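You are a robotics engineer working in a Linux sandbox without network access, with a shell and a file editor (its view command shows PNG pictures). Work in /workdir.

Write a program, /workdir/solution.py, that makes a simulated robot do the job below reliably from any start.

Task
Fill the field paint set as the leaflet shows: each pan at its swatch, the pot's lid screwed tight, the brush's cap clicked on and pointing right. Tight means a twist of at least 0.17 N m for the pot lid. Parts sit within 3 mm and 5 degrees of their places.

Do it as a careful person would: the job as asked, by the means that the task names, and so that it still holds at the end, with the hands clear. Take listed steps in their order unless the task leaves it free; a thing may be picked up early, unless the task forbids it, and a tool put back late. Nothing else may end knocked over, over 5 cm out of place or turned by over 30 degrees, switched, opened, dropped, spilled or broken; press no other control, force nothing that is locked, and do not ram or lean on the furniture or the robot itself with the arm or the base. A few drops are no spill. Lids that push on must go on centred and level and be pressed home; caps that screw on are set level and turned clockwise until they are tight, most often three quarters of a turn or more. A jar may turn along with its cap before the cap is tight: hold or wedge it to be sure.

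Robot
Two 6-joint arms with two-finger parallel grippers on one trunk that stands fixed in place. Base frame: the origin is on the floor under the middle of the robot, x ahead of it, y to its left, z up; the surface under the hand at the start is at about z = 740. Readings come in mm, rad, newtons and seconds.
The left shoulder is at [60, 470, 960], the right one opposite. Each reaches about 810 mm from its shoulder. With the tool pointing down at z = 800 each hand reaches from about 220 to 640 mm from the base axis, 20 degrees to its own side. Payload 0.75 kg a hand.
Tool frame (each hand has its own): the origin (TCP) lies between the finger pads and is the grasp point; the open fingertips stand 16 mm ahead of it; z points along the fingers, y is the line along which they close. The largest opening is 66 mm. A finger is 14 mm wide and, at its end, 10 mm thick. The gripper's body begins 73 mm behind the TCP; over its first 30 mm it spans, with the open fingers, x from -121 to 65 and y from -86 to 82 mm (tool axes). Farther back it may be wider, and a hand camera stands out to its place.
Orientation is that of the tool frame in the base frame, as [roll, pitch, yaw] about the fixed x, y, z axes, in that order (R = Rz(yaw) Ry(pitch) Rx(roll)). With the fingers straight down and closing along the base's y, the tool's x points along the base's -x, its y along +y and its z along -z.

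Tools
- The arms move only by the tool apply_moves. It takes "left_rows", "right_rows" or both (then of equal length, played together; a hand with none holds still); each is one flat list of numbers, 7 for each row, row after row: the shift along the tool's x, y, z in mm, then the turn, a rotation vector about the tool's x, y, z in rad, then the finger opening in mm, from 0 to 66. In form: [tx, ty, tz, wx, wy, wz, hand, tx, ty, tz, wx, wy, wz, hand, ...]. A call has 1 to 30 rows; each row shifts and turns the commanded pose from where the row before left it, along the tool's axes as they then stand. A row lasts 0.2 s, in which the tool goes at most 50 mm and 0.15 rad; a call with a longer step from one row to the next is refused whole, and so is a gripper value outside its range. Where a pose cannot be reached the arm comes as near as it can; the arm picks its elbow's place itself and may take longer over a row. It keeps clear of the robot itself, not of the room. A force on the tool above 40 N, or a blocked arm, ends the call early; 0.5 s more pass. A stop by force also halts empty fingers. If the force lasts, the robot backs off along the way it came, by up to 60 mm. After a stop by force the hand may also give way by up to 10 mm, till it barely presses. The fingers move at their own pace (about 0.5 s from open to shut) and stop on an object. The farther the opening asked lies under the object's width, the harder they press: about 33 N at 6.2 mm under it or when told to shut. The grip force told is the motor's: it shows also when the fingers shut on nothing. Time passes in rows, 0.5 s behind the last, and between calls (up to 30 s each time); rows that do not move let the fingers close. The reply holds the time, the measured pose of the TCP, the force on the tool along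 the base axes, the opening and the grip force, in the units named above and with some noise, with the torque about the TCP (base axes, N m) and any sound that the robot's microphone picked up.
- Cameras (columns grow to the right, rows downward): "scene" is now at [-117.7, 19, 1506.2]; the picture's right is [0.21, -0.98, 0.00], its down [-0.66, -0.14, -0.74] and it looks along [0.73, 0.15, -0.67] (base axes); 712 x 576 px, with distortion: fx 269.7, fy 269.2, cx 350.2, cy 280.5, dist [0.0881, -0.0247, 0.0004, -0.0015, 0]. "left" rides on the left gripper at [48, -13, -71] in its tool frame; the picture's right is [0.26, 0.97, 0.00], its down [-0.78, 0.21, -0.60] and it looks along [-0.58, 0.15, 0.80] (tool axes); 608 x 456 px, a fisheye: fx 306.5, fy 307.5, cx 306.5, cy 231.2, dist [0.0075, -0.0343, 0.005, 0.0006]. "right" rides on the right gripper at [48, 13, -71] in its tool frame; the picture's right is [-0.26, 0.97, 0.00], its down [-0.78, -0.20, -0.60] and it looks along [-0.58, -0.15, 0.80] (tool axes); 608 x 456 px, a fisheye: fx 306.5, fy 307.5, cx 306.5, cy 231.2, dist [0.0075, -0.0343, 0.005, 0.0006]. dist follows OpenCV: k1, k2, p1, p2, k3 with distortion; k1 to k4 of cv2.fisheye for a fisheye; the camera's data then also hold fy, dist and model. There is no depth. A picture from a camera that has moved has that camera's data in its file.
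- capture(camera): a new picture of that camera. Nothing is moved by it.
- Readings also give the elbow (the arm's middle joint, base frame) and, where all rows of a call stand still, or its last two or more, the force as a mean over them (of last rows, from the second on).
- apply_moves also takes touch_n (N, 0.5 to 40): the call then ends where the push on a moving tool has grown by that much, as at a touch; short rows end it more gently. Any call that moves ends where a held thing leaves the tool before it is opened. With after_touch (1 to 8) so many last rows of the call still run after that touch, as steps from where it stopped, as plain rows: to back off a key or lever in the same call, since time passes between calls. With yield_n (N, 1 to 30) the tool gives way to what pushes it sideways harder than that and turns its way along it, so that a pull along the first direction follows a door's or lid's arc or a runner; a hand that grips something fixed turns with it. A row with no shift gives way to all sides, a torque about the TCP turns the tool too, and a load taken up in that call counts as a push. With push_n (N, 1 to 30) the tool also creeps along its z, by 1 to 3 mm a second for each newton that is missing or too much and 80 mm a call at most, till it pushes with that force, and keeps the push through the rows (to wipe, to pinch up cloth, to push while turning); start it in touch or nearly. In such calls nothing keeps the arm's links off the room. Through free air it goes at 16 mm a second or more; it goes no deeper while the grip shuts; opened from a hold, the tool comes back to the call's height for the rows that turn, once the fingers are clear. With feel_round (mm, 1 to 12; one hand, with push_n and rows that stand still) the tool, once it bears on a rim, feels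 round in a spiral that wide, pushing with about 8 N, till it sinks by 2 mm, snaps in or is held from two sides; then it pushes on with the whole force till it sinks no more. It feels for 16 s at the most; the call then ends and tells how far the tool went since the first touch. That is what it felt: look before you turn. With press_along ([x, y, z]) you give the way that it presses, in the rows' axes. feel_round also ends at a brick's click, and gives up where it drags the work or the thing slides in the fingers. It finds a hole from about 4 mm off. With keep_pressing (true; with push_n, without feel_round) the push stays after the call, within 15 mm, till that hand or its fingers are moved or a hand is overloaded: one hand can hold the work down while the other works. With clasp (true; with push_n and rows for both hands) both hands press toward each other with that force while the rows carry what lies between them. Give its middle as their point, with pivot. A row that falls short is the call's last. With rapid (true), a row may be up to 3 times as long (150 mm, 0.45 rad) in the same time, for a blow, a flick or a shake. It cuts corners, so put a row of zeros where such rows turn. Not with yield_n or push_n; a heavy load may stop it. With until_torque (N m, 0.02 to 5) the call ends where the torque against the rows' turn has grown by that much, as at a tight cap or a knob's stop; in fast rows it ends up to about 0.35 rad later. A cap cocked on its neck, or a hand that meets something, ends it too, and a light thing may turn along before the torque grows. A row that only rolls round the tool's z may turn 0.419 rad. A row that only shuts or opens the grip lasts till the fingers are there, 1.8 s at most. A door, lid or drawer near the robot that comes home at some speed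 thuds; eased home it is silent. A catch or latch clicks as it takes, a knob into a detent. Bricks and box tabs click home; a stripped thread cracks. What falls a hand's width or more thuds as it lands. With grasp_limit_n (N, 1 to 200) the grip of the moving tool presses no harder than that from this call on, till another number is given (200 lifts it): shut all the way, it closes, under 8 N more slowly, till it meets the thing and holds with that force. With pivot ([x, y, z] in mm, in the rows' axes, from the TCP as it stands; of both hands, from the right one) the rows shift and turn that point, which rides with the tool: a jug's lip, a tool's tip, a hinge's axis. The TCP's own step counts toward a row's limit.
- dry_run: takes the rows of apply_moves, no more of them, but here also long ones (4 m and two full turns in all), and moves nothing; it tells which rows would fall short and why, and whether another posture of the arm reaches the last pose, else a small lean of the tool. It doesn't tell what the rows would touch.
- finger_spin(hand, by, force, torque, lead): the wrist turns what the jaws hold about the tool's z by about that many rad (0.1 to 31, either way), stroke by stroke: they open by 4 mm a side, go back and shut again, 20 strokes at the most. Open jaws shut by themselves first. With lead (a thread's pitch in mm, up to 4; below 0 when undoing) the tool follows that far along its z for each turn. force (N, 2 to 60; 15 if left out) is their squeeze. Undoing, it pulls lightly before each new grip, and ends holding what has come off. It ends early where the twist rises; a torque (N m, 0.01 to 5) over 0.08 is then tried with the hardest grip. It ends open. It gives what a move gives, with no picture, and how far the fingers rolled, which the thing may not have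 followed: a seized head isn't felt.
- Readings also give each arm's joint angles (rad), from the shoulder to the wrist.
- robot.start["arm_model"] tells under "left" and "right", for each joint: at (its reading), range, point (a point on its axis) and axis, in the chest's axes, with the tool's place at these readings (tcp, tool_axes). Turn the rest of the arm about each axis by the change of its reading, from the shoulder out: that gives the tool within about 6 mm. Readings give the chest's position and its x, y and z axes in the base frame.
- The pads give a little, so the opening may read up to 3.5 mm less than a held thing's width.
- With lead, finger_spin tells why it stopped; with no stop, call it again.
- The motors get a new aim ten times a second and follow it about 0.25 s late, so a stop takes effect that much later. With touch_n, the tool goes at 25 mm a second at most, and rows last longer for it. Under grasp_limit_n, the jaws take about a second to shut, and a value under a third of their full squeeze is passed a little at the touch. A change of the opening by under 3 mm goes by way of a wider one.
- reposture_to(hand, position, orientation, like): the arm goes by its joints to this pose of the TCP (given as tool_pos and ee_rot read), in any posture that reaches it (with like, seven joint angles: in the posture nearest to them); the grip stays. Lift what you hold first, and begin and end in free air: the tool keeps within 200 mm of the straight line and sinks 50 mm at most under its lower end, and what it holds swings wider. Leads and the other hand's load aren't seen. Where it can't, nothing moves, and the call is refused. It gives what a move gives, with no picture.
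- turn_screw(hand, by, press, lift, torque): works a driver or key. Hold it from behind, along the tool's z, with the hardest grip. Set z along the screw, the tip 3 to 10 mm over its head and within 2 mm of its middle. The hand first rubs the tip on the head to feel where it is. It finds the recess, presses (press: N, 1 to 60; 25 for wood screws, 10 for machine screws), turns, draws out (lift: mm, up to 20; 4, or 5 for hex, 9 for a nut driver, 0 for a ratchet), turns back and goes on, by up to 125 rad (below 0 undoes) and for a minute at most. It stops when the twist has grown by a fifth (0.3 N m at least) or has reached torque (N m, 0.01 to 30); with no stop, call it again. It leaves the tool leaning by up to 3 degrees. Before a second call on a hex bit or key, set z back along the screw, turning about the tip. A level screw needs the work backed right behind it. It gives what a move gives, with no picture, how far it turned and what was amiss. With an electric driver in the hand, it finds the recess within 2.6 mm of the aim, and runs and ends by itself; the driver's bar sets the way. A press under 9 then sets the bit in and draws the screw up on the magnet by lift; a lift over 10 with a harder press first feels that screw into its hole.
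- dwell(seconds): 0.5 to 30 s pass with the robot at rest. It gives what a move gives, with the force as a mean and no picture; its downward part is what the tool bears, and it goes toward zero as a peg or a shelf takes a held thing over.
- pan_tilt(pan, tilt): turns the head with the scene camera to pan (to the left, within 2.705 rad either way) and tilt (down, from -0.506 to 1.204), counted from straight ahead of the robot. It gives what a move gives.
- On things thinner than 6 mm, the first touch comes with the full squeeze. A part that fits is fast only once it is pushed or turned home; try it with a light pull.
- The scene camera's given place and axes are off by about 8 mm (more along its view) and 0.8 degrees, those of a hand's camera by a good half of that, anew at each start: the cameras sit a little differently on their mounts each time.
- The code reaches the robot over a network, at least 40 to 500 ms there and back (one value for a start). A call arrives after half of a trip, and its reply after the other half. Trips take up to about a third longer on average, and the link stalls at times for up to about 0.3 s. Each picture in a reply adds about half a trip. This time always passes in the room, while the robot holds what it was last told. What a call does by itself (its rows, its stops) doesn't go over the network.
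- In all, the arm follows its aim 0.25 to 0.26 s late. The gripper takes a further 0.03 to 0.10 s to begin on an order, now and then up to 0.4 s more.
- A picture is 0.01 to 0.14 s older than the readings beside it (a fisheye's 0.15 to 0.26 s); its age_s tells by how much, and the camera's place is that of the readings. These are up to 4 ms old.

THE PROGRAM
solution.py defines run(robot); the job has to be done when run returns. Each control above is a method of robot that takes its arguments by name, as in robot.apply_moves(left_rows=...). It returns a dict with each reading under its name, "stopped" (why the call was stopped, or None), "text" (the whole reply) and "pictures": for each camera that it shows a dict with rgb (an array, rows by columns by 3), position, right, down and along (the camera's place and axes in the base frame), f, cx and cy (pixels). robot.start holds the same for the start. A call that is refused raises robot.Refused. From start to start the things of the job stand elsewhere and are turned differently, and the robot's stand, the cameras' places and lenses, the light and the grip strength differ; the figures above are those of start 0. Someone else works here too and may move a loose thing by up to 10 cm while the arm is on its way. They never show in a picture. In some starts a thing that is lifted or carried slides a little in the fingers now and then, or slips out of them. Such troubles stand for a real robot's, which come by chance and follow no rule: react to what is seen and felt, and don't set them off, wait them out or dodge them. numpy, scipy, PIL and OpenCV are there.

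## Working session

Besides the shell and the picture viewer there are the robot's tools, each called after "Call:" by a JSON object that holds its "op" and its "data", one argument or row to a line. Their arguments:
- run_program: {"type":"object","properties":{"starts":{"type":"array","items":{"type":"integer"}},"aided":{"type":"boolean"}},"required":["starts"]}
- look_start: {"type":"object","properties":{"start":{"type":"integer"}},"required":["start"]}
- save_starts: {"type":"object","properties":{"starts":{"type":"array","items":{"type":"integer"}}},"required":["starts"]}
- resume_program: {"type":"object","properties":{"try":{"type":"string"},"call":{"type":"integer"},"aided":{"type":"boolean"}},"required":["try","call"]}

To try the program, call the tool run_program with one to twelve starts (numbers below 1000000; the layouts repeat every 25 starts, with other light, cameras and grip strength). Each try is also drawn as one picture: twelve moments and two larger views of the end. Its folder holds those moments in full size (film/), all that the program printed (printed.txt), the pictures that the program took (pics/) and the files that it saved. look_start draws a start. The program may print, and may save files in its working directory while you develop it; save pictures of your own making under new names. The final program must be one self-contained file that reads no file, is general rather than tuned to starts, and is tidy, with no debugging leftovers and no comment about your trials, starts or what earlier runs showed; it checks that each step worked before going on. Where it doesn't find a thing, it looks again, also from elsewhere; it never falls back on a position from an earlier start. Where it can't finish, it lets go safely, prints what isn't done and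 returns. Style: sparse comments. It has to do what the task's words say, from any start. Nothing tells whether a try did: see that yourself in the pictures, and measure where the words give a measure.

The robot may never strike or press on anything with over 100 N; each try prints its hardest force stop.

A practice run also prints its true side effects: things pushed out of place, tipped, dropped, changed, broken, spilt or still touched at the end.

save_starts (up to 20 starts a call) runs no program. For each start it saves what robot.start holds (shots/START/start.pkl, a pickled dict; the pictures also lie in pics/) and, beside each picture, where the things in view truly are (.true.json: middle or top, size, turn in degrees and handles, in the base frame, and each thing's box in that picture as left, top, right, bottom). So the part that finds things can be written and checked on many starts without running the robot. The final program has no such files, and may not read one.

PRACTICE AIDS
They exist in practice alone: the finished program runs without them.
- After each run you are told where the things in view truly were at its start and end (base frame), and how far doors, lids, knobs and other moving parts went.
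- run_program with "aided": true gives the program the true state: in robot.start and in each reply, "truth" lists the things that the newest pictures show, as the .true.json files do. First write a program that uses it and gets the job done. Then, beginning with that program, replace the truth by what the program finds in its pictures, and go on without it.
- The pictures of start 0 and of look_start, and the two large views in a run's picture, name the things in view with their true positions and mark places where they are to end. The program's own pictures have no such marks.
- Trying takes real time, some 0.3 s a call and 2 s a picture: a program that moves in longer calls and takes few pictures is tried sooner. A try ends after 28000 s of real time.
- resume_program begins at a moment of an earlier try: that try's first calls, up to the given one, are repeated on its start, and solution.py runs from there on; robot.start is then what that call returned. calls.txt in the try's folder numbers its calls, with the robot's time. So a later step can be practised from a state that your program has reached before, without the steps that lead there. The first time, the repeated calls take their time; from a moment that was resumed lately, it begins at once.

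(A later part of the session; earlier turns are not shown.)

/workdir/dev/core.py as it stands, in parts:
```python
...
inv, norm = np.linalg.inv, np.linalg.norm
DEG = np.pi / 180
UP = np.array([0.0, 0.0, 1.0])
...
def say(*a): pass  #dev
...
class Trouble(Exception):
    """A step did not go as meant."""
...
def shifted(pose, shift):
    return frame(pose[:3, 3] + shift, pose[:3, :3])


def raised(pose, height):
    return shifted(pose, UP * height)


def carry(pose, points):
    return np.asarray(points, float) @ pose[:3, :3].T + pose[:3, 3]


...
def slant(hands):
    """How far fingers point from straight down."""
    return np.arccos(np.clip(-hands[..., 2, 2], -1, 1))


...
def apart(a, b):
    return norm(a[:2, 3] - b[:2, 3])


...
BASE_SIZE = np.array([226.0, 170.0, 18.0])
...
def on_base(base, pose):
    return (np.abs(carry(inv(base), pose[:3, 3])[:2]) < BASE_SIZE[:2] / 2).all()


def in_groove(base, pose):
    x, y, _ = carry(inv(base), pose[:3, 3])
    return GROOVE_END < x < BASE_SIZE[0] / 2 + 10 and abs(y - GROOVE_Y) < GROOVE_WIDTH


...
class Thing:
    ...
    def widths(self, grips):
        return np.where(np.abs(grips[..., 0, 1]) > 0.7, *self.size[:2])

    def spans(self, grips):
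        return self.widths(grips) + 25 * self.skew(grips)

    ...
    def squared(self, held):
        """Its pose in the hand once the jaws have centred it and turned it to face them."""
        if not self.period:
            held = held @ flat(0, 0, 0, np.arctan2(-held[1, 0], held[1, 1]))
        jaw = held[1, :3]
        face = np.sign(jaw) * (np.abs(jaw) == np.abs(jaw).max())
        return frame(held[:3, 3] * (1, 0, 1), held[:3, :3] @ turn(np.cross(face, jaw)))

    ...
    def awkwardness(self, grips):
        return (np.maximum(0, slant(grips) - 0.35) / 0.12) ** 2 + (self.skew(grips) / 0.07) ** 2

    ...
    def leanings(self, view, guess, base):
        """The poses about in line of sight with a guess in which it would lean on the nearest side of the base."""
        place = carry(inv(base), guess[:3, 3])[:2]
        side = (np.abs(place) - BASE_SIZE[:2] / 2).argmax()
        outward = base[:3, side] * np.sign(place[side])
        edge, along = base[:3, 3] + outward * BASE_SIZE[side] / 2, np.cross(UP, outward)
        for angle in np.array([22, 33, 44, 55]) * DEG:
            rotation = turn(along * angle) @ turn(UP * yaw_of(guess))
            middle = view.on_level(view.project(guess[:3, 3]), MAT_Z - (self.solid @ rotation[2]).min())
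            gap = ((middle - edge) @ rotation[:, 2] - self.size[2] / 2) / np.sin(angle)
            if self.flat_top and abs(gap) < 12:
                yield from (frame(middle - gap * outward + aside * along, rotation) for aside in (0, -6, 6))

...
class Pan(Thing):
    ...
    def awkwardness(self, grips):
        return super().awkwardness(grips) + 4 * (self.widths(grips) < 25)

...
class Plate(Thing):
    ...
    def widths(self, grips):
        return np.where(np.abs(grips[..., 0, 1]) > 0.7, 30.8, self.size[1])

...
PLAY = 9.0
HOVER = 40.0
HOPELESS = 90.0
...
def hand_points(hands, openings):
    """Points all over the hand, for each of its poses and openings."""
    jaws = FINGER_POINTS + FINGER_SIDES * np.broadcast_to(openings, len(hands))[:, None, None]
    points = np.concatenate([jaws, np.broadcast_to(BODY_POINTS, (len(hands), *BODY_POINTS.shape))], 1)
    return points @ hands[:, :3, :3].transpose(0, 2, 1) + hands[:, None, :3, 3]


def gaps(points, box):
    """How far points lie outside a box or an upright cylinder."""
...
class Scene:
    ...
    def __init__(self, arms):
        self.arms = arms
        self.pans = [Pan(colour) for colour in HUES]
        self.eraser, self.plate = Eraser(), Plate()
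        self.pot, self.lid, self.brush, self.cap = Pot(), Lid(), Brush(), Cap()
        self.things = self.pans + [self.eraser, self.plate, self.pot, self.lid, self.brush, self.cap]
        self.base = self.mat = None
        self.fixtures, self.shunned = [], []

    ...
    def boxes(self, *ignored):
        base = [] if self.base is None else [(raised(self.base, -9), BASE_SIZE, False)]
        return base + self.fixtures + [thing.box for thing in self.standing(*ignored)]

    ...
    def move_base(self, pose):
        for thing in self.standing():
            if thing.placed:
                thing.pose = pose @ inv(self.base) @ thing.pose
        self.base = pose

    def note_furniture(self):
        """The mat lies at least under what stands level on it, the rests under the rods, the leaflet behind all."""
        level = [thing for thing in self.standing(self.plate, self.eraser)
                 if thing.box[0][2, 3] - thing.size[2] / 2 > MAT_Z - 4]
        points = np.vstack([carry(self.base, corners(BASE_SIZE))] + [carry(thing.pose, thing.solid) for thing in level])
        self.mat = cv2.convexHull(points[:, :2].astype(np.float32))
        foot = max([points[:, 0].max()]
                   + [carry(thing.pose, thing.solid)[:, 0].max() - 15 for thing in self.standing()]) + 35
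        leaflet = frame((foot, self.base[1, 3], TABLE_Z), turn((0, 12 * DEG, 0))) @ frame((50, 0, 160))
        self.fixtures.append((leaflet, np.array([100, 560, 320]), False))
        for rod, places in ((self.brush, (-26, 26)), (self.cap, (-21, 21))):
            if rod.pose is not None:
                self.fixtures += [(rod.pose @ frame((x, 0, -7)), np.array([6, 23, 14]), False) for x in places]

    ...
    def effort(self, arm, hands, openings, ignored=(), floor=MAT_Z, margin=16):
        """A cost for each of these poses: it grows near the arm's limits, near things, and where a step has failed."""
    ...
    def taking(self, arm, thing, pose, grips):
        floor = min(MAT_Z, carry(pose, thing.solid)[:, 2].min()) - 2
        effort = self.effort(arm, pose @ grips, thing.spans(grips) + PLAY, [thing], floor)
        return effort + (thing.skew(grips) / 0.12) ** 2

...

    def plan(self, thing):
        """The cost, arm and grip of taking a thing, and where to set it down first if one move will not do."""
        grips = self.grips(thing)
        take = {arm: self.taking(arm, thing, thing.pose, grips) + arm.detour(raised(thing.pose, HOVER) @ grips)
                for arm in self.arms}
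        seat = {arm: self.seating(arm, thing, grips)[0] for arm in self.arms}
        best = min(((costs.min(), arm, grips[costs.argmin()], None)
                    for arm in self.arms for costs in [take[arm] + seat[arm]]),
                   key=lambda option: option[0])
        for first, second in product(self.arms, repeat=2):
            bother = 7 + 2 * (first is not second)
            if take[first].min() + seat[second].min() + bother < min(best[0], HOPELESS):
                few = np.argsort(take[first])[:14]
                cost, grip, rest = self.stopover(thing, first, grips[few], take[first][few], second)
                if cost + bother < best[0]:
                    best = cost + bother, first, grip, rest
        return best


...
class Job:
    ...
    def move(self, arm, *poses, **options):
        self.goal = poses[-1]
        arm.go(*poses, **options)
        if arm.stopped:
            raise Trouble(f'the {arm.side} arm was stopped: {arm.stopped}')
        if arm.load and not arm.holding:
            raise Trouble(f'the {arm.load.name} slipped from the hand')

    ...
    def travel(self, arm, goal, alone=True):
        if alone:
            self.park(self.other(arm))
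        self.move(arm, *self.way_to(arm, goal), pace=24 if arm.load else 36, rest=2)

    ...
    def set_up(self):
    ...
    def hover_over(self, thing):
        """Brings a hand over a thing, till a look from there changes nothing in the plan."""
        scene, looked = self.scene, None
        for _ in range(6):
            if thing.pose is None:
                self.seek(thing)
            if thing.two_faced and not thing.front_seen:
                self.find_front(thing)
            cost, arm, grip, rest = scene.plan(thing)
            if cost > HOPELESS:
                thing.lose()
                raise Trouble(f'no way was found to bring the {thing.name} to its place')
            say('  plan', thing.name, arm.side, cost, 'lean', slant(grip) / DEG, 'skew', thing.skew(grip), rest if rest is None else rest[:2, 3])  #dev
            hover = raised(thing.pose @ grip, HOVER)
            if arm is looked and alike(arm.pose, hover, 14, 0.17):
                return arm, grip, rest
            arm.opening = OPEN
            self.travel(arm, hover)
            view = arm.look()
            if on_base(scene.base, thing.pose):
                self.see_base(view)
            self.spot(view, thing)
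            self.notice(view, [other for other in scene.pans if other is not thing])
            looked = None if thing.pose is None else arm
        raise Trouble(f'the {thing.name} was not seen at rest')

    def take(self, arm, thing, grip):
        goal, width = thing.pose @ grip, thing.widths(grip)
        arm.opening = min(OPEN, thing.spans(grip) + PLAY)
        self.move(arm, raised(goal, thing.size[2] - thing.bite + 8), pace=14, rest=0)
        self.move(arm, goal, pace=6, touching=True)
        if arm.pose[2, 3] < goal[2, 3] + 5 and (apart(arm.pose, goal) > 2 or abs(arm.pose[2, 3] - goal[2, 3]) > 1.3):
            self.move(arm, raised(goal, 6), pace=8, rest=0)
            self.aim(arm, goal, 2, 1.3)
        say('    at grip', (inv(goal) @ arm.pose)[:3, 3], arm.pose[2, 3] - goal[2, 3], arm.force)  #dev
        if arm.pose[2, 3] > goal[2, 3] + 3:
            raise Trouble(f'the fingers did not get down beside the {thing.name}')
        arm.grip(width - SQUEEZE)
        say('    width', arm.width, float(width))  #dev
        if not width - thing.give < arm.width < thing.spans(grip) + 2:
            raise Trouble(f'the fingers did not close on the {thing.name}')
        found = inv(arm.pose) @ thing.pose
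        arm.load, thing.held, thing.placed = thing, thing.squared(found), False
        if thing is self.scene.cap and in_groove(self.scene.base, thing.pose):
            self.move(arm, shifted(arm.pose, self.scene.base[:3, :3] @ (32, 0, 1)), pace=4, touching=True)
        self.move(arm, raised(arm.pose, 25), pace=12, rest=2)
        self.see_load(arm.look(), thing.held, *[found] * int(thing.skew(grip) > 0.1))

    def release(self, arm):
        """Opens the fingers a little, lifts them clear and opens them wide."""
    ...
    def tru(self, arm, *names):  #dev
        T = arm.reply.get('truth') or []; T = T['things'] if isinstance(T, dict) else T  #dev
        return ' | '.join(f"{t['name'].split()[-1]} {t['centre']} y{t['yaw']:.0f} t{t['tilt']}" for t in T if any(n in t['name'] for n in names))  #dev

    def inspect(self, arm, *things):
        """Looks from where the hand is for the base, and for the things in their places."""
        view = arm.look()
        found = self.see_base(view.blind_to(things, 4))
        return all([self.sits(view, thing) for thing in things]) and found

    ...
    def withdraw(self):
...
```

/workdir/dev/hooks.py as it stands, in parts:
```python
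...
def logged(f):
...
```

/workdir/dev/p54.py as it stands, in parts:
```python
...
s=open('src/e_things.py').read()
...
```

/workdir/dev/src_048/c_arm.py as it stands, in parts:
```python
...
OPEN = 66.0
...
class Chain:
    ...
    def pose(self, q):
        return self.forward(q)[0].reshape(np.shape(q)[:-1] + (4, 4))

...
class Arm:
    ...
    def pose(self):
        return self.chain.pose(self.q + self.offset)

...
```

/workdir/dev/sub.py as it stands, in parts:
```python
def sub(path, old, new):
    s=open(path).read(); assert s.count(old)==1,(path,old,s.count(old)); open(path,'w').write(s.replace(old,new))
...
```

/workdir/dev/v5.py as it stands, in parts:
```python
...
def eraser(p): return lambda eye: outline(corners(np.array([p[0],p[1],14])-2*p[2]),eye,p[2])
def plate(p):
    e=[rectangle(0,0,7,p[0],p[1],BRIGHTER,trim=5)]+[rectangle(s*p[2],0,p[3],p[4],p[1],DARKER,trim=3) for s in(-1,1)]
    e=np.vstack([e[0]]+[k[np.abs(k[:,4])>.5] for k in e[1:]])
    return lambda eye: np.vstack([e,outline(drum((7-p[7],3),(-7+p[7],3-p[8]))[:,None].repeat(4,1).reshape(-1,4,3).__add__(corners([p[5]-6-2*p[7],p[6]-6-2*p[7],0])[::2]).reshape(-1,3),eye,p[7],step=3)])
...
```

```bash
cd /workdir/dev; sed -n 60,200p src/c_arm.py; grep -n "def find_base" -A32 src/d_base.py; sed -n 545,562p ../runs/048_start432/calls.txt; head -5 ../runs/048_start432/calls.txt
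```

```text
        axes, points = np.stack(axes, 1), np.stack(points, 1)
        jacobian = np.concatenate([np.cross(axes, pose[:, None, :3, 3] - points), axes], 2)
        return pose, jacobian.transpose(0, 2, 1)

    def pose(self, q):
        return self.forward(q)[0].reshape(np.shape(q)[:-1] + (4, 4))

    def solve(self, poses, seed):
        """Joint angles for the poses, and by how much each is missed."""
        goal = np.reshape(poses, (-1, 4, 4))
        q = np.broadcast_to(seed, (len(goal), 6)).copy()
        weight = np.array([1, 1, 1, 200, 200, 200.0])
        for _ in range(40):
            pose, jacobian = self.forward(q)
            miss = np.c_[goal[:, :3, 3] - pose[:, :3, 3],
                         rotvec(goal[:, :3, :3] @ pose[:, :3, :3].transpose(0, 2, 1))] * weight
            if np.abs(miss).max() < 0.003:
                break
            slope = (jacobian * weight[:, None]).transpose(0, 2, 1)
            step = np.linalg.solve(slope @ slope.transpose(0, 2, 1) + 4 * np.eye(6), slope @ miss[..., None])[..., 0]
            q += step / np.maximum(1, np.abs(step).max(1, keepdims=True) / 0.3)
        return q.reshape(np.shape(poses)[:-2] + (6,)), np.abs(miss).max(1)

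    def stretch(self, poses):
        wrist = poses[..., :3, :3] @ self.wrist + poses[..., :3, 3]
        return norm(wrist - self.shoulder, axis=-1)


class Arm:
    """Moves a hand to true poses, allowing for the joints' offsets and friction."""

    def __init__(self, robot, side):
        self.robot, self.side = robot, side
        self.chain = Chain(robot.start['arm_model'][side], np.array(robot.start['chest position']).round())
        self.offset = np.zeros(6)
        self.way = np.zeros(6)
        self.opening, self.load, self.sounds = OPEN, None, ''
        self.read(robot.start)
        self.outward = np.sign(self.chain.shoulder[1])
        self.home = frame((300, 420 * self.outward, 930), pointing(0))
        self.command, self.doubt = self.chain.pose(self.q + self.lag(self.q, self.way)), 1.0
        picture, self.gains = robot.start['pictures'][side], 1.0
        self.stated_mount = self.mount = inv(self.chain.pose(self.q)) @ self.stated(picture)
        if 'rgb' not in picture: picture = dict(picture, rgb=cv2.imread(robot.dir + f'/pics/000_{side}.png')[:, :, ::-1])  #dev
        self.gains = self.white_balance(self.view(picture, self.q, self.width))

    @staticmethod
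    def stated(picture):
        axes = np.array([picture['right'], picture['down'], picture['along']]).T
        return frame(picture['position'], turn(rotvec(axes)))

    @staticmethod
    def white_balance(view):
        """The gains that undo the camera's colour cast, as it shows on the dark grey fingers."""
        shades = view.image[view.lit > view.free]
        gains = FINGER_TINT / shades[shades.sum(1) <= np.percentile(shades.sum(1), 60)].mean(0)
        return gains / gains.min()

    def read(self, reply):
        def get(name):
            return np.array(reply[f'{self.side}_{name}'], float)
        tool = frame(get('tool_pos'), Rotation.from_euler('xyz', get('ee_rot')).as_matrix())
        self.q = self.chain.solve(tool @ TIP, get('joint angles')[JOINTS])[0]
        self.width = float(get('gripper_width'))
        self.force = np.array(reply.get(f'{self.side}_mean force', get('ft_force')), float)
        self.moment = get('moment')
        self.stopped = reply['stopped']
        self.sounds += str(reply.get('heard', ''))
        self.reply = reply  #dev

    @property
    def pose(self):
        return self.chain.pose(self.q + self.offset)

    @property
    def holding(self):
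        return self.width > self.opening + 2

    def lag(self, q, way):
        """How far each joint's command leads the joint while it moves the given way."""
        pose, jacobian = (value[0] for value in self.chain.forward(q))
        load = -(jacobian[2, 1] - 130 * np.cross(jacobian[3:, 1], pose[:3, 2])[2]) / 500
        sag = np.array([0, 2.4 - 29.1 * load, -4.5, 0, -1.3, 0])
        return (sag + np.array([2.2, 10 + 10.4 * load, 6, 2.5, 4, 3.3]) * way) * 1e-3

    def postures(self, poses):
        """True joint angles for the poses, with NaN where one is out of comfortable reach."""
        poses = np.reshape(poses, (-1, 4, 4))
        q = np.full((len(poses), 6), np.nan)
        near = self.chain.stretch(poses) < self.chain.reach - 7
        if near.any():
            q[near], miss = self.chain.solve(poses[near], self.chain.rest)
            q[:, 5] = wrap(q[:, 5])
            read = q[near] - self.offset
            fine = (miss < 0.1) & ((read > self.chain.lowest) & (read < self.chain.highest)).all(1)
            q[np.flatnonzero(near)[~fine]] = np.nan
        return q

    def reaches(self, *poses):
        return not np.isnan(self.postures(np.array(poses))).any()

    def raises_shoulder(self, pose):
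        q = self.q + self.offset
        return self.chain.solve(pose, q)[0][1] < q[1]

    def detour(self, poses):
        """A small cost for the way from here to each pose."""
        pose = self.pose
        way = norm(poses[:, :3, 3] - pose[:3, 3], axis=1) + 150 * norm(rotvec(inv(pose) @ poses), axis=1)
        return 2.5 * way / (way + 30) + way / 1000

    def path(self, q, goal, pace):
        """Joint angles from q to a pose: the wrist goes straight and the fingertips rise evenly."""
        start = self.chain.pose(q)
        end = self.chain.solve(goal, q)[0] if alike(start, goal, 45, 0.2) else self.postures(goal)[0]
        if np.isnan(end).any():
            raise Trouble(f'the {self.side} hand cannot reach {goal[:3, 3].round()}')
        rows = max(norm(goal[:3, 3] - start[:3, 3]) / pace, norm(rotvec(inv(start) @ goal)) / 0.14,
                   abs(end - q)[5] / 0.16)
        ramp = min(3, int(2 * rows))
        speeds = np.r_[np.linspace(0, 1, ramp // 2 + 2)[1:-1], np.ones(max(1, int(rows))),
                       np.linspace(1, 0, ramp + 2)[1:-1] ** 1.5]
        share = (np.cumsum(speeds) / speeds.sum())[:, None]
        seeds = q + share * (end - q)
        poses = self.chain.pose(seeds)
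        wrists = [carry(pose, self.chain.wrist) for pose in (start, goal)]
        poses[:, :3, 3] = wrists[0] + share * (wrists[1] - wrists[0]) - poses[:, :3, :3] @ self.chain.wrist
        poses[:, 2, 3] = start[2, 3] + share[:, 0] * (goal[2, 3] - start[2, 3])
        return self.chain.solve(poses, seeds)[0]

    def rows_to(self, command):
        step = inv(self.command @ inv(TIP)) @ command @ inv(TIP)
        count = int(max(norm(step[:3, 3]) / 49, norm(rotvec(step)) / 0.148)) + 1
        spin = rotvec(step) / count
        self.command = command
        return [[*(turn(-i * spin) @ step[:3, 3] / count), *spin, self.opening] for i in range(count)]

    def go(self, *poses, pace=36.0, rest=1, touching=False):
        """Goes through poses at a pace in mm a row, and rests for some rows."""
        postures, rows = [self.q + self.offset], []
        first = self.q  #dev
139:def find_base(view, guess=None, filling=()):
140-    fit = None if guess is None else fit_base(view, guess, filling, 6.0)
141-    if fit is None or fit.share < 0.75:
142-        guesses = [guess] * (guess is not None) + [base_from_swatches(view, *row, filling) for row in swatch_rows(view)]
143-        fits = [fit_base(view, start, filling, 1.5) for start in guesses]
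144-        fit = max(filter(None, fits + [fit]), key=lambda f: f.support, default=None)
145-    return fit
146-
147-
148-def calibrate(arms, sightings):
149-    """Sets joint offsets and camera turns so that the base is seen level, at its height and at rest."""
150-    owner = np.array([arms.index(arm) for arm, _, _ in sightings])
151-    joints, seen = (np.array([sighting[i] for sighting in sightings]) for i in (1, 2))
152-    turned = [rotvec(arm.mount @ inv(arm.stated_mount)) for arm in arms]
153-
154-    def misses(x):
155-        poses = np.empty_like(seen)
156-        for i, (arm, part) in enumerate(zip(arms, x.reshape(2, 9))):
157-            if (owner == i).any():
158-                mount = frame(rotation=turn(part[6:] - turned[i])) @ arm.mount
159-                poses[owner == i] = arm.chain.pose(joints[owner == i] + part[:6]) @ mount @ seen[owner == i]
160-        yaws = np.arctan2(poses[:, 1, 0], poses[:, 0, 0])
161-        prior = x.reshape(2, 9) / (0.015, 0.05, 0.05, 0.05, 0.05, 0.05, 0.007, 0.007, 0.007)
162-        return np.r_[poses[:, :2, 2].ravel() / 0.004, (poses[:, 2, 3] - BASE_Z) / 0.7,
163-                     np.diff(poses[:, :2, 3], axis=0).ravel(), wrap(np.diff(yaws)) / 0.005, prior.ravel()]
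164-
165-    x = np.ravel([np.r_[arm.offset, spin] for arm, spin in zip(arms, turned)])
166-    for loss in ('soft_l1', 'cauchy'):
167-        x = least_squares(misses, x, loss=loss, f_scale=2.0, x_scale=0.01, max_nfev=15).x
168-    say('residual', np.abs(misses(x)).max())  #dev
169-    for arm, part, spin in zip(arms, x.reshape(2, 9), turned):
170-        arm.offset, arm.mount = part[:6], frame(rotation=turn(part[6:] - spin)) @ arm.mount
545 1155.8 s apply_moves
546 1155.9 s capture
547 1160.5 s apply_moves
548 1160.6 s capture
549 1163.8 s apply_moves
550 1163.8 s capture
551 1170.1 s apply_moves
552 1175.3 s apply_moves
553 1175.4 s capture
554 1180.7 s apply_moves
555 1185.7 s apply_moves
556 1185.8 s capture
557 1191.3 s apply_moves
558 1196.6 s apply_moves
559 1196.7 s capture
560 1198.2 s apply_moves
561 1200.2 s apply_moves
562 1204.9 s apply_moves
1 4.1 s apply_moves
2 7.2 s apply_moves
3 7.3 s capture
4 9.4 s apply_moves
5 9.5 s capture
```

```bash
cd /workdir/dev; export OMP_NUM_THREADS=1 OPENBLAS_NUM_THREADS=1; sed -n 200,250p src/c_arm.py; cat > p57.py <<'EOF'
from sub import *
sub(D,'''def in_groove(base, pose):''','''def nearest_side(base, pose):
    """The outward direction and the middle of the base's side that is nearest to a pose."""
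    place = carry(inv(base), pose[:3, 3])[:2]
    side = (np.abs(place) - BASE_SIZE[:2] / 2).argmax()
    outward = base[:3, side] * np.sign(place[side])
    return outward, base[:3, 3] + outward * BASE_SIZE[side] / 2


def in_groove(base, pose):''')
sub(E,'''        place = carry(inv(base), guess[:3, 3])[:2]
        side = (np.abs(place) - BASE_SIZE[:2] / 2).argmax()
        outward = base[:3, side] * np.sign(place[side])
        edge, along = base[:3, 3] + outward * BASE_SIZE[side] / 2, np.cross(UP, outward)
''','''        outward, edge = nearest_side(base, guess)
        along = np.cross(UP, outward)
''')
sub(F,"self.base = self.mat = None","self.base = self.first_base = self.mat = None")
sub(F,"""        self.mat = cv2.convexHull(points[:, :2].astype(np.float32))
""","""        self.first_base, self.mat = self.base, cv2.convexHull(points[:, :2].astype(np.float32))
""")
sub(F,'''    def plan(self, thing):''','''    def room_for(self, thing, grip):
        """The shift of the base that lets the fingers down beside a rod, if one is needed and keeps it in its place."""
        if not isinstance(thing, Rod) or on_base(self.base, thing.pose):
            return None
        fingers = hand_points((thing.pose @ grip)[None], thing.spans(grip) + PLAY)
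        hemmed_in = gaps(fingers, self.boxes()[0]).min() < 0.5 + 3 * bool(self.shunned)
        shift = -20 * nearest_side(self.base, thing.pose)[0]
        astray = [apart(base, self.first_base) for base in (self.base, shifted(self.base, shift))]
        return shift if hemmed_in and astray[1] < max(42, astray[0]) else None

    def handle(self, shift):
        """The cost, arm, seated part and grip with which the base is best drawn by a shift."""
        options = [(np.inf, None, None, None)]
        for arm, part in product(self.arms, (self.plate, self.eraser)):
            if part.placed:
                grips = self.grips(part)
                costs = (self.taking(arm, part, part.pose, grips) + part.awkwardness(grips)
                         + self.effort(arm, raised(shifted(part.pose, shift), 30) @ grips, OPEN))
                options.append((costs.min(), arm, part, grips[costs.argmin()]))
        return min(options, key=lambda option: option[0])

    def plan(self, thing):''')
sub(G,'''            cost, arm, grip, rest = scene.plan(thing)
''','''            cost, arm, grip, rest = scene.plan(thing)
            shift = scene.room_for(thing, grip)
            if shift is not None and self.draw_base(shift):
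                continue
''')
sub(G,'''    def take(self, arm, thing, grip):
''','''    def draw_base(self, shift):
        """Slides the base over the mat by a part that is seated in it. Tells whether a hand could get at one."""
        scene = self.scene
        cost, arm, part, grip = scene.handle(shift)
        if cost > HOPELESS:
            return False
        say('  draw', shift, arm.side, part.name, cost, slant(grip) / DEG, part.widths(grip))  #dev
        arm.opening = OPEN
        self.travel(arm, raised(part.pose @ grip, HOVER))
        if not self.inspect(arm, part):
            raise Trouble(f'the {part.name} was not seen in its place')
        self.seize(arm, part, grip)
        start = arm.pose
        for share in (0.35, 0.7, 1):
            self.move(arm, shifted(start, share * shift - UP), pace=2, touching=True)
            say('    drawn', (arm.pose - start)[:3, 3], arm.force, self.tru(arm, 'base'))  #dev
        scene.move_base(shifted(scene.base, (arm.pose - start)[:3, 3] * (1, 1, 0)))
        self.release(arm)
        self.inspect(arm, part)
        self.place(part)
        return True

    def seize(self, arm, thing, grip):
''')
sub(G,'''        found = inv(arm.pose) @ thing.pose
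        arm.load, thing.held, thing.placed = thing, thing.squared(found), False
''','''        arm.load, thing.held, thing.placed = thing, thing.squared(inv(arm.pose) @ thing.pose), False

    def take(self, arm, thing, grip):
        self.seize(arm, thing, grip)
        found = inv(arm.pose) @ thing.pose
''')
EOF
python3 p57.py; cat > x26.py <<'EOF'
_s=Job.seek
def seek(self,*a,n=[0]):
    n[0]+=1
    if n[0]>6: raise RuntimeError('too many seeks')
    return _s(self,*a)
Job.seek=seek
def run(robot):
    import random
    job=Job(robot); job.set_up(); s=job.scene
    for t in (s.eraser,s.plate): job.place(t)
    for _ in range(2):
        gap=gaps(s.brush.pose[:3,3],s.boxes()[0])-6
        say('GAP',gap)
        job.draw_base(nearest_side(s.base,s.brush.pose)[0]*min(24,gap-random.uniform(3,9)))
    say('GAP',gaps(s.brush.pose[:3,3],s.boxes()[0])-6)
    print(job.place(s.brush),s.brush.trouble,s.plate.placed,s.eraser.placed)
    job.withdraw()
run=logged(run)
EOF
python3 build.py x26.py; cat sub.py
```

```text
        first = self.q  #dev
        for pose in poses:
            postures += list(self.path(postures[-1], pose, pace))
        for before, q in zip(postures, postures[1:]):
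            self.way = np.clip(self.way + (q - before) / 1e-3, -1, 1)
            rows += self.rows_to(self.chain.pose(q - self.offset + self.lag(q, self.way)))
        self.play(rows + self.pause(rest))
        self.note('go', aim=postures[-1] - self.offset, first=first, n=len(rows), touching=touching)  #dev
        if not (touching or self.stopped):
            self.learn_miss(self.chain.pose(postures[-1] - self.offset))

    def grip(self, opening):
        self.opening = float(np.clip(opening, 0, OPEN))
        self.play(self.pause(2))

    def pause(self, rows):
        return [[0.0] * 6 + [self.opening]] * rows

    def learn_miss(self, aim):
        """Takes part of a free move's miss as an error in the believed command."""
        pose = self.chain.pose(self.q)
        self.command = frame(self.command[:3, 3] + self.doubt * (pose[:3, 3] - aim[:3, 3]),
                             turn(self.doubt * rotvec(pose @ inv(aim))) @ self.command[:3, :3])
        self.doubt = max(0.35, self.doubt / 1.7)

    def play(self, rows, **options):
        for i in range(0, len(rows), 30):
            try:
                self.read(self.robot.apply_moves(**{f'{self.side}_rows': np.ravel(rows[i:i + 30]).tolist()}, **options))
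            except self.robot.Refused as refusal:
                self.stopped = f'refused: {refusal}'
            if self.stopped or 'push_n' in options:
                self.command, self.way, self.doubt = self.chain.pose(self.q), np.zeros(6), 1.0
            if self.stopped:
                break

    def roll(self, angle, step, rest=1, **options):
        """Turns the hand about the fingers' axis, clockwise as seen from behind it."""
        count = int(abs(angle) / step) + 1
        self.command = self.command @ flat(0, 0, 0, angle)
        self.play([[0, 0, 0, 0, 0, angle / count, self.opening]] * count + self.pause(rest), **options)

    def wound_back(self, pose):
        """The pose, rolled about the fingers' axis as far anticlockwise as the wrist allows."""
        q = self.chain.solve(pose, self.chain.rest)[0]
        q[5] = self.offset[5] - WRIST_TURN * self.chain.clockwise
        return self.chain.pose(q)

    def room_to_roll(self, poses):
        return WRIST_TURN - self.chain.clockwise * (self.postures(poses) - self.offset)[:, 5]

def sub(path, old, new):
    s=open(path).read(); assert s.count(old)==1,(path,old,s.count(old)); open(path,'w').write(s.replace(old,new))
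A,B,C,D,E,F,G=['/workdir/dev/src/'+n+'.py' for n in ('a_geometry','b_view','c_arm','d_base','e_things','f_scene','g_job')]
```

Call:
{"op": "run_program", "data": {
  "starts": [300,302,305,307,309,320],
  "aided": true
}}

```text
start 300: the program ran to its end; ended at 321 s after 141 calls; force stops 0; side effects: none; picture: runs/049_start300/film.png
truly, at the start (base frame, mm): paint set base middle [390.0, 81.0, 760.0], turned -94.0 degrees; yellow full pan middle [587.0, 93.0, 757.0], turned -85.0 degrees; orange full pan middle [525.0, -21.0, 757.0], turned 112.0 degrees; red full pan middle [590.0, 145.0, 757.0], turned -108.0 degrees; pink full pan middle [502.0, -98.0, 757.0], turned -4.0 degrees; purple full pan middle [531.0, 30.0, 757.0], turned -77.0 degrees; blue full pan middle [574.0, -99.0, 757.0], turned 111.0 degrees; teal full pan middle [551.0, 202.0, 757.0], turned -117.0 degrees; green full pan middle [597.0, 5.0, 757.0], turned -91.0 degrees; brown full pan middle [524.0, 123.0, 757.0], turned -90.0 degrees; mixing plate middle [375.0, 401.0, 753.0], turned 130.0 degrees; grey eraser middle [576.0, -49.0, 758.0], turned -95.0 degrees; water pot middle [373.0, -153.0, 771.0], turned 171.0 degrees; pocket brush middle [390.0, 241.0, 765.0], turned -94.0 degrees; pot lid middle [457.0, -166.0, 757.0], turned 62.0 degrees; brush cap middle [389.0, 306.0, 765.0], turned -94.0 degrees
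truly, at the end (base frame, mm): paint set base middle [391.0, 94.0, 760.0], turned -95.0 degrees; yellow full pan middle [587.0, 93.0, 757.0], turned -85.0 degrees; orange full pan middle [525.0, -21.0, 757.0], turned 112.0 degrees; red full pan middle [590.0, 145.0, 757.0], turned -108.0 degrees; pink full pan middle [502.0, -98.0, 757.0], turned -4.0 degrees; purple full pan middle [531.0, 30.0, 757.0], turned -77.0 degrees; blue full pan middle [574.0, -99.0, 757.0], turned 111.0 degrees; teal full pan middle [551.0, 202.0, 757.0], turned -117.0 degrees; green full pan middle [597.0, 5.0, 757.0], turned -91.0 degrees; brown full pan middle [524.0, 123.0, 757.0], turned -90.0 degrees; mixing plate middle [369.0, 154.0, 771.0], turned 85.0 degrees; grey eraser middle [363.0, 80.0, 771.0], turned -95.0 degrees; water pot middle [373.0, -153.0, 771.0], turned 171.0 degrees; pocket brush middle [317.0, 59.0, 770.0], turned 175.0 degrees; pot lid middle [457.0, -166.0, 757.0], turned 62.0 degrees; brush cap middle [389.0, 306.0, 765.0], turned -94.0 degrees
True None True True

start 302: the program ran to its end; ended at 218 s after 85 calls; force stops 0; side effects: none; picture: runs/049_start302/film.png
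truly, at the start (base frame, mm): paint set base middle [391.0, -69.0, 760.0], turned -92.0 degrees; yellow full pan middle [607.0, -36.0, 757.0], turned 123.0 degrees; orange full pan middle [519.0, -125.0, 757.0], turned -83.0 degrees; red full pan middle [585.0, 55.0, 757.0], turned -14.0 degrees; pink full pan middle [518.0, -224.0, 757.0], turned 91.0 degrees; purple full pan middle [521.0, -73.0, 757.0], turned -106.0 degrees; blue full pan middle [610.0, -208.0, 757.0], turned 140.0 degrees; teal full pan middle [524.0, 31.0, 757.0], turned -83.0 degrees; green full pan middle [544.0, -162.0, 757.0], turned 78.0 degrees; brown full pan middle [522.0, -21.0, 757.0], turned -88.0 degrees; mixing plate middle [508.0, 234.0, 754.0], turned 131.0 degrees; grey eraser middle [539.0, -351.0, 758.0], turned 147.0 degrees; water pot middle [290.0, -306.0, 771.0], turned 116.0 degrees; pocket brush middle [384.0, 91.0, 765.0], turned -92.0 degrees; pot lid middle [435.0, -241.0, 757.0], turned 49.0 degrees; brush cap middle [381.0, 156.0, 765.0], turned -92.0 degrees
truly, at the end (base frame, mm): paint set base middle [388.0, -69.0, 760.0], turned -91.0 degrees; yellow full pan middle [607.0, -36.0, 757.0], turned 123.0 degrees; orange full pan middle [519.0, -125.0, 757.0], turned -83.0 degrees; red full pan middle [585.0, 55.0, 757.0], turned -14.0 degrees; pink full pan middle [518.0, -224.0, 757.0], turned 91.0 degrees; purple full pan middle [521.0, -73.0, 757.0], turned -106.0 degrees; teal full pan middle [524.0, 31.0, 757.0], turned -83.0 degrees; green full pan middle [544.0, -162.0, 757.0], turned 78.0 degrees; brown full pan middle [522.0, -21.0, 757.0], turned -88.0 degrees; mixing plate middle [361.0, -10.0, 771.0], turned 88.0 degrees; grey eraser middle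 [359.0, -85.0, 771.0], turned 89.0 degrees; water pot middle [290.0, -306.0, 771.0], turned 116.0 degrees; pocket brush middle [384.0, 91.0, 765.0], turned -92.0 degrees; pot lid middle [435.0, -241.0, 757.0], turned 49.0 degrees; brush cap middle [381.0, 156.0, 765.0], turned -92.0 degrees; paint set board middle [456.0, -71.0, 752.0], turned -92.0 degrees
Traceback (most recent call last):
  File "solution.py", line 2474, in run
    f(Spy(robot))
    ~^^^^^^^^^^^^
  File "solution.py", line 2544, in run
    job.draw_base(nearest_side(s.base,s.brush.pose)[0]*min(24,gap-random.uniform(3,9)))
    ~~~~~~~~~~~~~^^^^^^^^^^^^^^^^^^^^^^^^^^^^^^^^^^^^^^^^^^^^^^^^^^^^^^^^^^^^^^^^^^^^^^
  File "solution.py", line 1909, in draw_base
    raise Trouble(f'the {part.name} was not seen in its place')
<run_path>.Trouble: the eraser was not seen in its place

start 305: the program ran to its end; ended at 300 s after 140 calls; force stops 0; side effects: none; picture: runs/049_start305/film.png
truly, at the start (base frame, mm): paint set base middle [389.0, 57.0, 760.0], turned -91.0 degrees; yellow full pan middle [585.0, 79.0, 757.0], turned -82.0 degrees; orange full pan middle [518.0, 2.0, 757.0], turned -82.0 degrees; red full pan middle [604.0, 160.0, 757.0], turned 54.0 degrees; pink full pan middle [510.0, -98.0, 757.0], turned -174.0 degrees; purple full pan middle [519.0, 54.0, 757.0], turned -105.0 degrees; blue full pan middle [565.0, -94.0, 757.0], turned -133.0 degrees; teal full pan middle [530.0, 166.0, 757.0], turned -174.0 degrees; green full pan middle [567.0, 27.0, 757.0], turned -71.0 degrees; brown full pan middle [530.0, 99.0, 757.0], turned -59.0 degrees; mixing plate middle [471.0, 331.0, 758.0], turned 117.0 degrees; grey eraser middle [394.0, -232.0, 755.0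], turned -146.0 degrees; water pot middle [337.0, -185.0, 771.0], turned 163.0 degrees; pocket brush middle [380.0, 216.0, 765.0], turned -91.0 degrees; pot lid middle [439.0, -131.0, 757.0], turned -105.0 degrees; brush cap middle [375.0, 281.0, 765.0], turned -91.0 degrees
truly, at the end (base frame, mm): paint set base middle [394.0, 74.0, 760.0], turned -93.0 degrees; yellow full pan middle [585.0, 79.0, 757.0], turned -82.0 degrees; orange full pan middle [518.0, 2.0, 757.0], turned -82.0 degrees; red full pan middle [604.0, 160.0, 757.0], turned 54.0 degrees; pink full pan middle [510.0, -98.0, 757.0], turned -174.0 degrees; purple full pan middle [519.0, 54.0, 757.0], turned -105.0 degrees; blue full pan middle [565.0, -94.0, 757.0], turned -133.0 degrees; teal full pan middle [530.0, 166.0, 757.0], turned -174.0 degrees; green full pan middle [567.0, 27.0, 757.0], turned -71.0 degrees; brown full pan middle [530.0, 99.0, 757.0], turned -59.0 degrees; mixing plate middle [370.0, 132.0, 771.0], turned 87.0 degrees; grey eraser middle [366.0, 58.0, 771.0], turned -93.0 degrees; water pot middle [337.0, -186.0, 771.0], turned 163.0 degrees; pocket brush middle [321.0, 37.0, 770.0], turned 177.0 degrees; pot lid middle [439.0, -131.0, 757.0], turned -105.0 degrees; brush cap middle [375.0, 281.0, 765.0], turned -91.0 degrees
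True None True True

start 307: the program ran to its end; ended at 401 s after 157 calls; force stops 0; side effects: none; picture: runs/049_start307/film.png
truly, at the start (base frame, mm): paint set base middle [371.0, -6.0, 760.0], turned -89.0 degrees; yellow full pan middle [565.0, 23.0, 757.0], turned -80.0 degrees; orange full pan middle [487.0, -87.0, 757.0], turned 173.0 degrees; red full pan middle [576.0, 82.0, 757.0], turned 168.0 degrees; pink full pan middle [516.0, -153.0, 757.0], turned 24.0 degrees; purple full pan middle [501.0, -4.0, 757.0], turned -103.0 degrees; blue full pan middle [582.0, -110.0, 757.0], turned 57.0 degrees; teal full pan middle [489.0, 94.0, 757.0], turned 148.0 degrees; green full pan middle [566.0, -29.0, 757.0], turned -85.0 degrees; brown full pan middle [500.0, 48.0, 757.0], turned -85.0 degrees; mixing plate middle [538.0, 240.0, 758.0], turned 12.0 degrees; grey eraser middle [557.0, -256.0, 758.0], turned 171.0 degrees; water pot middle [310.0, -183.0, 771.0], turned 129.0 degrees; pocket brush middle [356.0, 153.0, 765.0], turned -89.0 degrees; pot lid middle [437.0, -253.0, 757.0], turned -133.0 degrees; brush cap middle [349.0, 217.0, 765.0], turned -89.0 degrees
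truly, at the end (base frame, mm): paint set base middle [367.0, 6.0, 760.0], turned -88.0 degrees; yellow full pan middle [565.0, 23.0, 757.0], turned -80.0 degrees; orange full pan middle [487.0, -87.0, 757.0], turned 173.0 degrees; red full pan middle [576.0, 82.0, 757.0], turned 168.0 degrees; pink full pan middle [516.0, -153.0, 757.0], turned 24.0 degrees; purple full pan middle [501.0, -4.0, 757.0], turned -103.0 degrees; blue full pan middle [582.0, -110.0, 757.0], turned 57.0 degrees; teal full pan middle [489.0, 94.0, 757.0], turned 148.0 degrees; green full pan middle [566.0, -29.0, 757.0], turned -85.0 degrees; brown full pan middle [500.0, 48.0, 757.0], turned -85.0 degrees; mixing plate middle [337.0, 64.0, 771.0], turned -88.0 degrees; grey eraser middle [339.0, -12.0, 771.0], turned -87.0 degrees; water pot middle [310.0, -183.0, 771.0], turned 129.0 degrees; pocket brush middle [297.0, -36.0, 770.0], turned -178.0 degrees; pot lid middle [437.0, -253.0, 757.0], turned -133.0 degrees; brush cap middle [349.0, 217.0, 765.0], turned -89.0 degrees
True None True True

start 309: the program ran to its end; ended at 322 s after 135 calls; force stops 0; side effects: none; picture: runs/049_start309/film.png
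truly, at the start (base frame, mm): paint set base middle [340.0, -71.0, 760.0], turned -89.0 degrees; yellow full pan middle [535.0, -42.0, 757.0], turned -80.0 degrees; orange full pan middle [471.0, -108.0, 757.0], turned 92.0 degrees; red full pan middle [534.0, 10.0, 757.0], turned -103.0 degrees; pink full pan middle [472.0, -173.0, 757.0], turned -85.0 degrees; purple full pan middle [470.0, -69.0, 757.0], turned -103.0 degrees; blue full pan middle [512.0, -216.0, 757.0], turned -172.0 degrees; teal full pan middle [468.0, 35.0, 757.0], turned -80.0 degrees; green full pan middle [536.0, -94.0, 757.0], turned -85.0 degrees; brown full pan middle [469.0, -17.0, 757.0], turned -85.0 degrees; mixing plate middle [559.0, 171.0, 758.0], turned -38.0 degrees; grey eraser middle [479.0, -311.0, 758.0], turned 14.0 degrees; water pot middle [345.0, -275.0, 771.0], turned 45.0 degrees; pocket brush middle [325.0, 88.0, 765.0], turned -89.0 degrees; pot lid middle [409.0, -270.0, 757.0], turned -89.0 degrees; brush cap middle [318.0, 153.0, 765.0], turned -89.0 degrees
truly, at the end (base frame, mm): paint set base middle [334.0, -58.0, 760.0], turned -89.0 degrees; yellow full pan middle [535.0, -42.0, 757.0], turned -80.0 degrees; orange full pan middle [471.0, -108.0, 757.0], turned 92.0 degrees; red full pan middle [534.0, 10.0, 757.0], turned -103.0 degrees; pink full pan middle [472.0, -173.0, 757.0], turned -85.0 degrees; purple full pan middle [470.0, -69.0, 757.0], turned -103.0 degrees; blue full pan middle [512.0, -216.0, 757.0], turned -172.0 degrees; teal full pan middle [468.0, 35.0, 757.0], turned -80.0 degrees; green full pan middle [536.0, -94.0, 757.0], turned -85.0 degrees; brown full pan middle [469.0, -17.0, 757.0], turned -85.0 degrees; mixing plate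 middle [306.0, -1.0, 771.0], turned -89.0 degrees; grey eraser middle [307.0, -76.0, 771.0], turned 91.0 degrees; water pot middle [345.0, -275.0, 771.0], turned 45.0 degrees; pocket brush middle [265.0, -102.0, 770.0], turned -179.0 degrees; pot lid middle [409.0, -270.0, 757.0], turned -89.0 degrees; brush cap middle [318.0, 152.0, 765.0], turned -89.0 degrees
True None True True

start 320: the program ran to its end; ended at 314 s after 149 calls; force stops 0; side effects: none; picture: runs/049_start320/film.png
truly, at the start (base frame, mm): paint set base middle [342.0, 22.0, 760.0], turned -89.0 degrees; yellow full pan middle [536.0, 50.0, 757.0], turned -80.0 degrees; orange full pan middle [461.0, -42.0, 757.0], turned -155.0 degrees; red full pan middle [536.0, 102.0, 757.0], turned -103.0 degrees; pink full pan middle [522.0, -120.0, 757.0], turned 63.0 degrees; purple full pan middle [454.0, 20.0, 757.0], turned 23.0 degrees; blue full pan middle [538.0, -54.0, 757.0], turned -103.0 degrees; teal full pan middle [471.0, 128.0, 757.0], turned -80.0 degrees; green full pan middle [537.0, -2.0, 757.0], turned -85.0 degrees; brown full pan middle [471.0, 76.0, 757.0], turned -85.0 degrees; mixing plate middle [417.0, 289.0, 758.0], turned 143.0 degrees; grey eraser middle [419.0, -265.0, 755.0], turned -26.0 degrees; water pot middle [323.0, -146.0, 771.0], turned 14.0 degrees; pocket brush middle [328.0, 181.0, 765.0], turned -89.0 degrees; pot lid middle [414.0, -141.0, 757.0], turned -83.0 degrees; brush cap middle [321.0, 246.0, 765.0], turned -89.0 degrees
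truly, at the end (base frame, mm): paint set base middle [337.0, 36.0, 760.0], turned -92.0 degrees; yellow full pan middle [536.0, 50.0, 757.0], turned -80.0 degrees; orange full pan middle [461.0, -42.0, 757.0], turned -155.0 degrees; red full pan middle [536.0, 102.0, 757.0], turned -103.0 degrees; pink full pan middle [522.0, -120.0, 757.0], turned 63.0 degrees; purple full pan middle [454.0, 20.0, 757.0], turned 23.0 degrees; blue full pan middle [538.0, -54.0, 757.0], turned -103.0 degrees; teal full pan middle [471.0, 127.0, 757.0], turned -80.0 degrees; green full pan middle [537.0, -2.0, 757.0], turned -85.0 degrees; brown full pan middle [471.0, 75.0, 757.0], turned -85.0 degrees; mixing plate middle [310.0, 95.0, 771.0], turned 88.0 degrees; grey eraser middle [308.0, 20.0, 771.0], turned -92.0 degrees; water pot middle [323.0, -146.0, 771.0], turned 14.0 degrees; pocket brush middle [265.0, -4.0, 770.0], turned 178.0 degrees; pot lid middle [414.0, -141.0, 757.0], turned -83.0 degrees; brush cap middle [321.0, 246.0, 765.0], turned -89.0 degrees
True None True True
```

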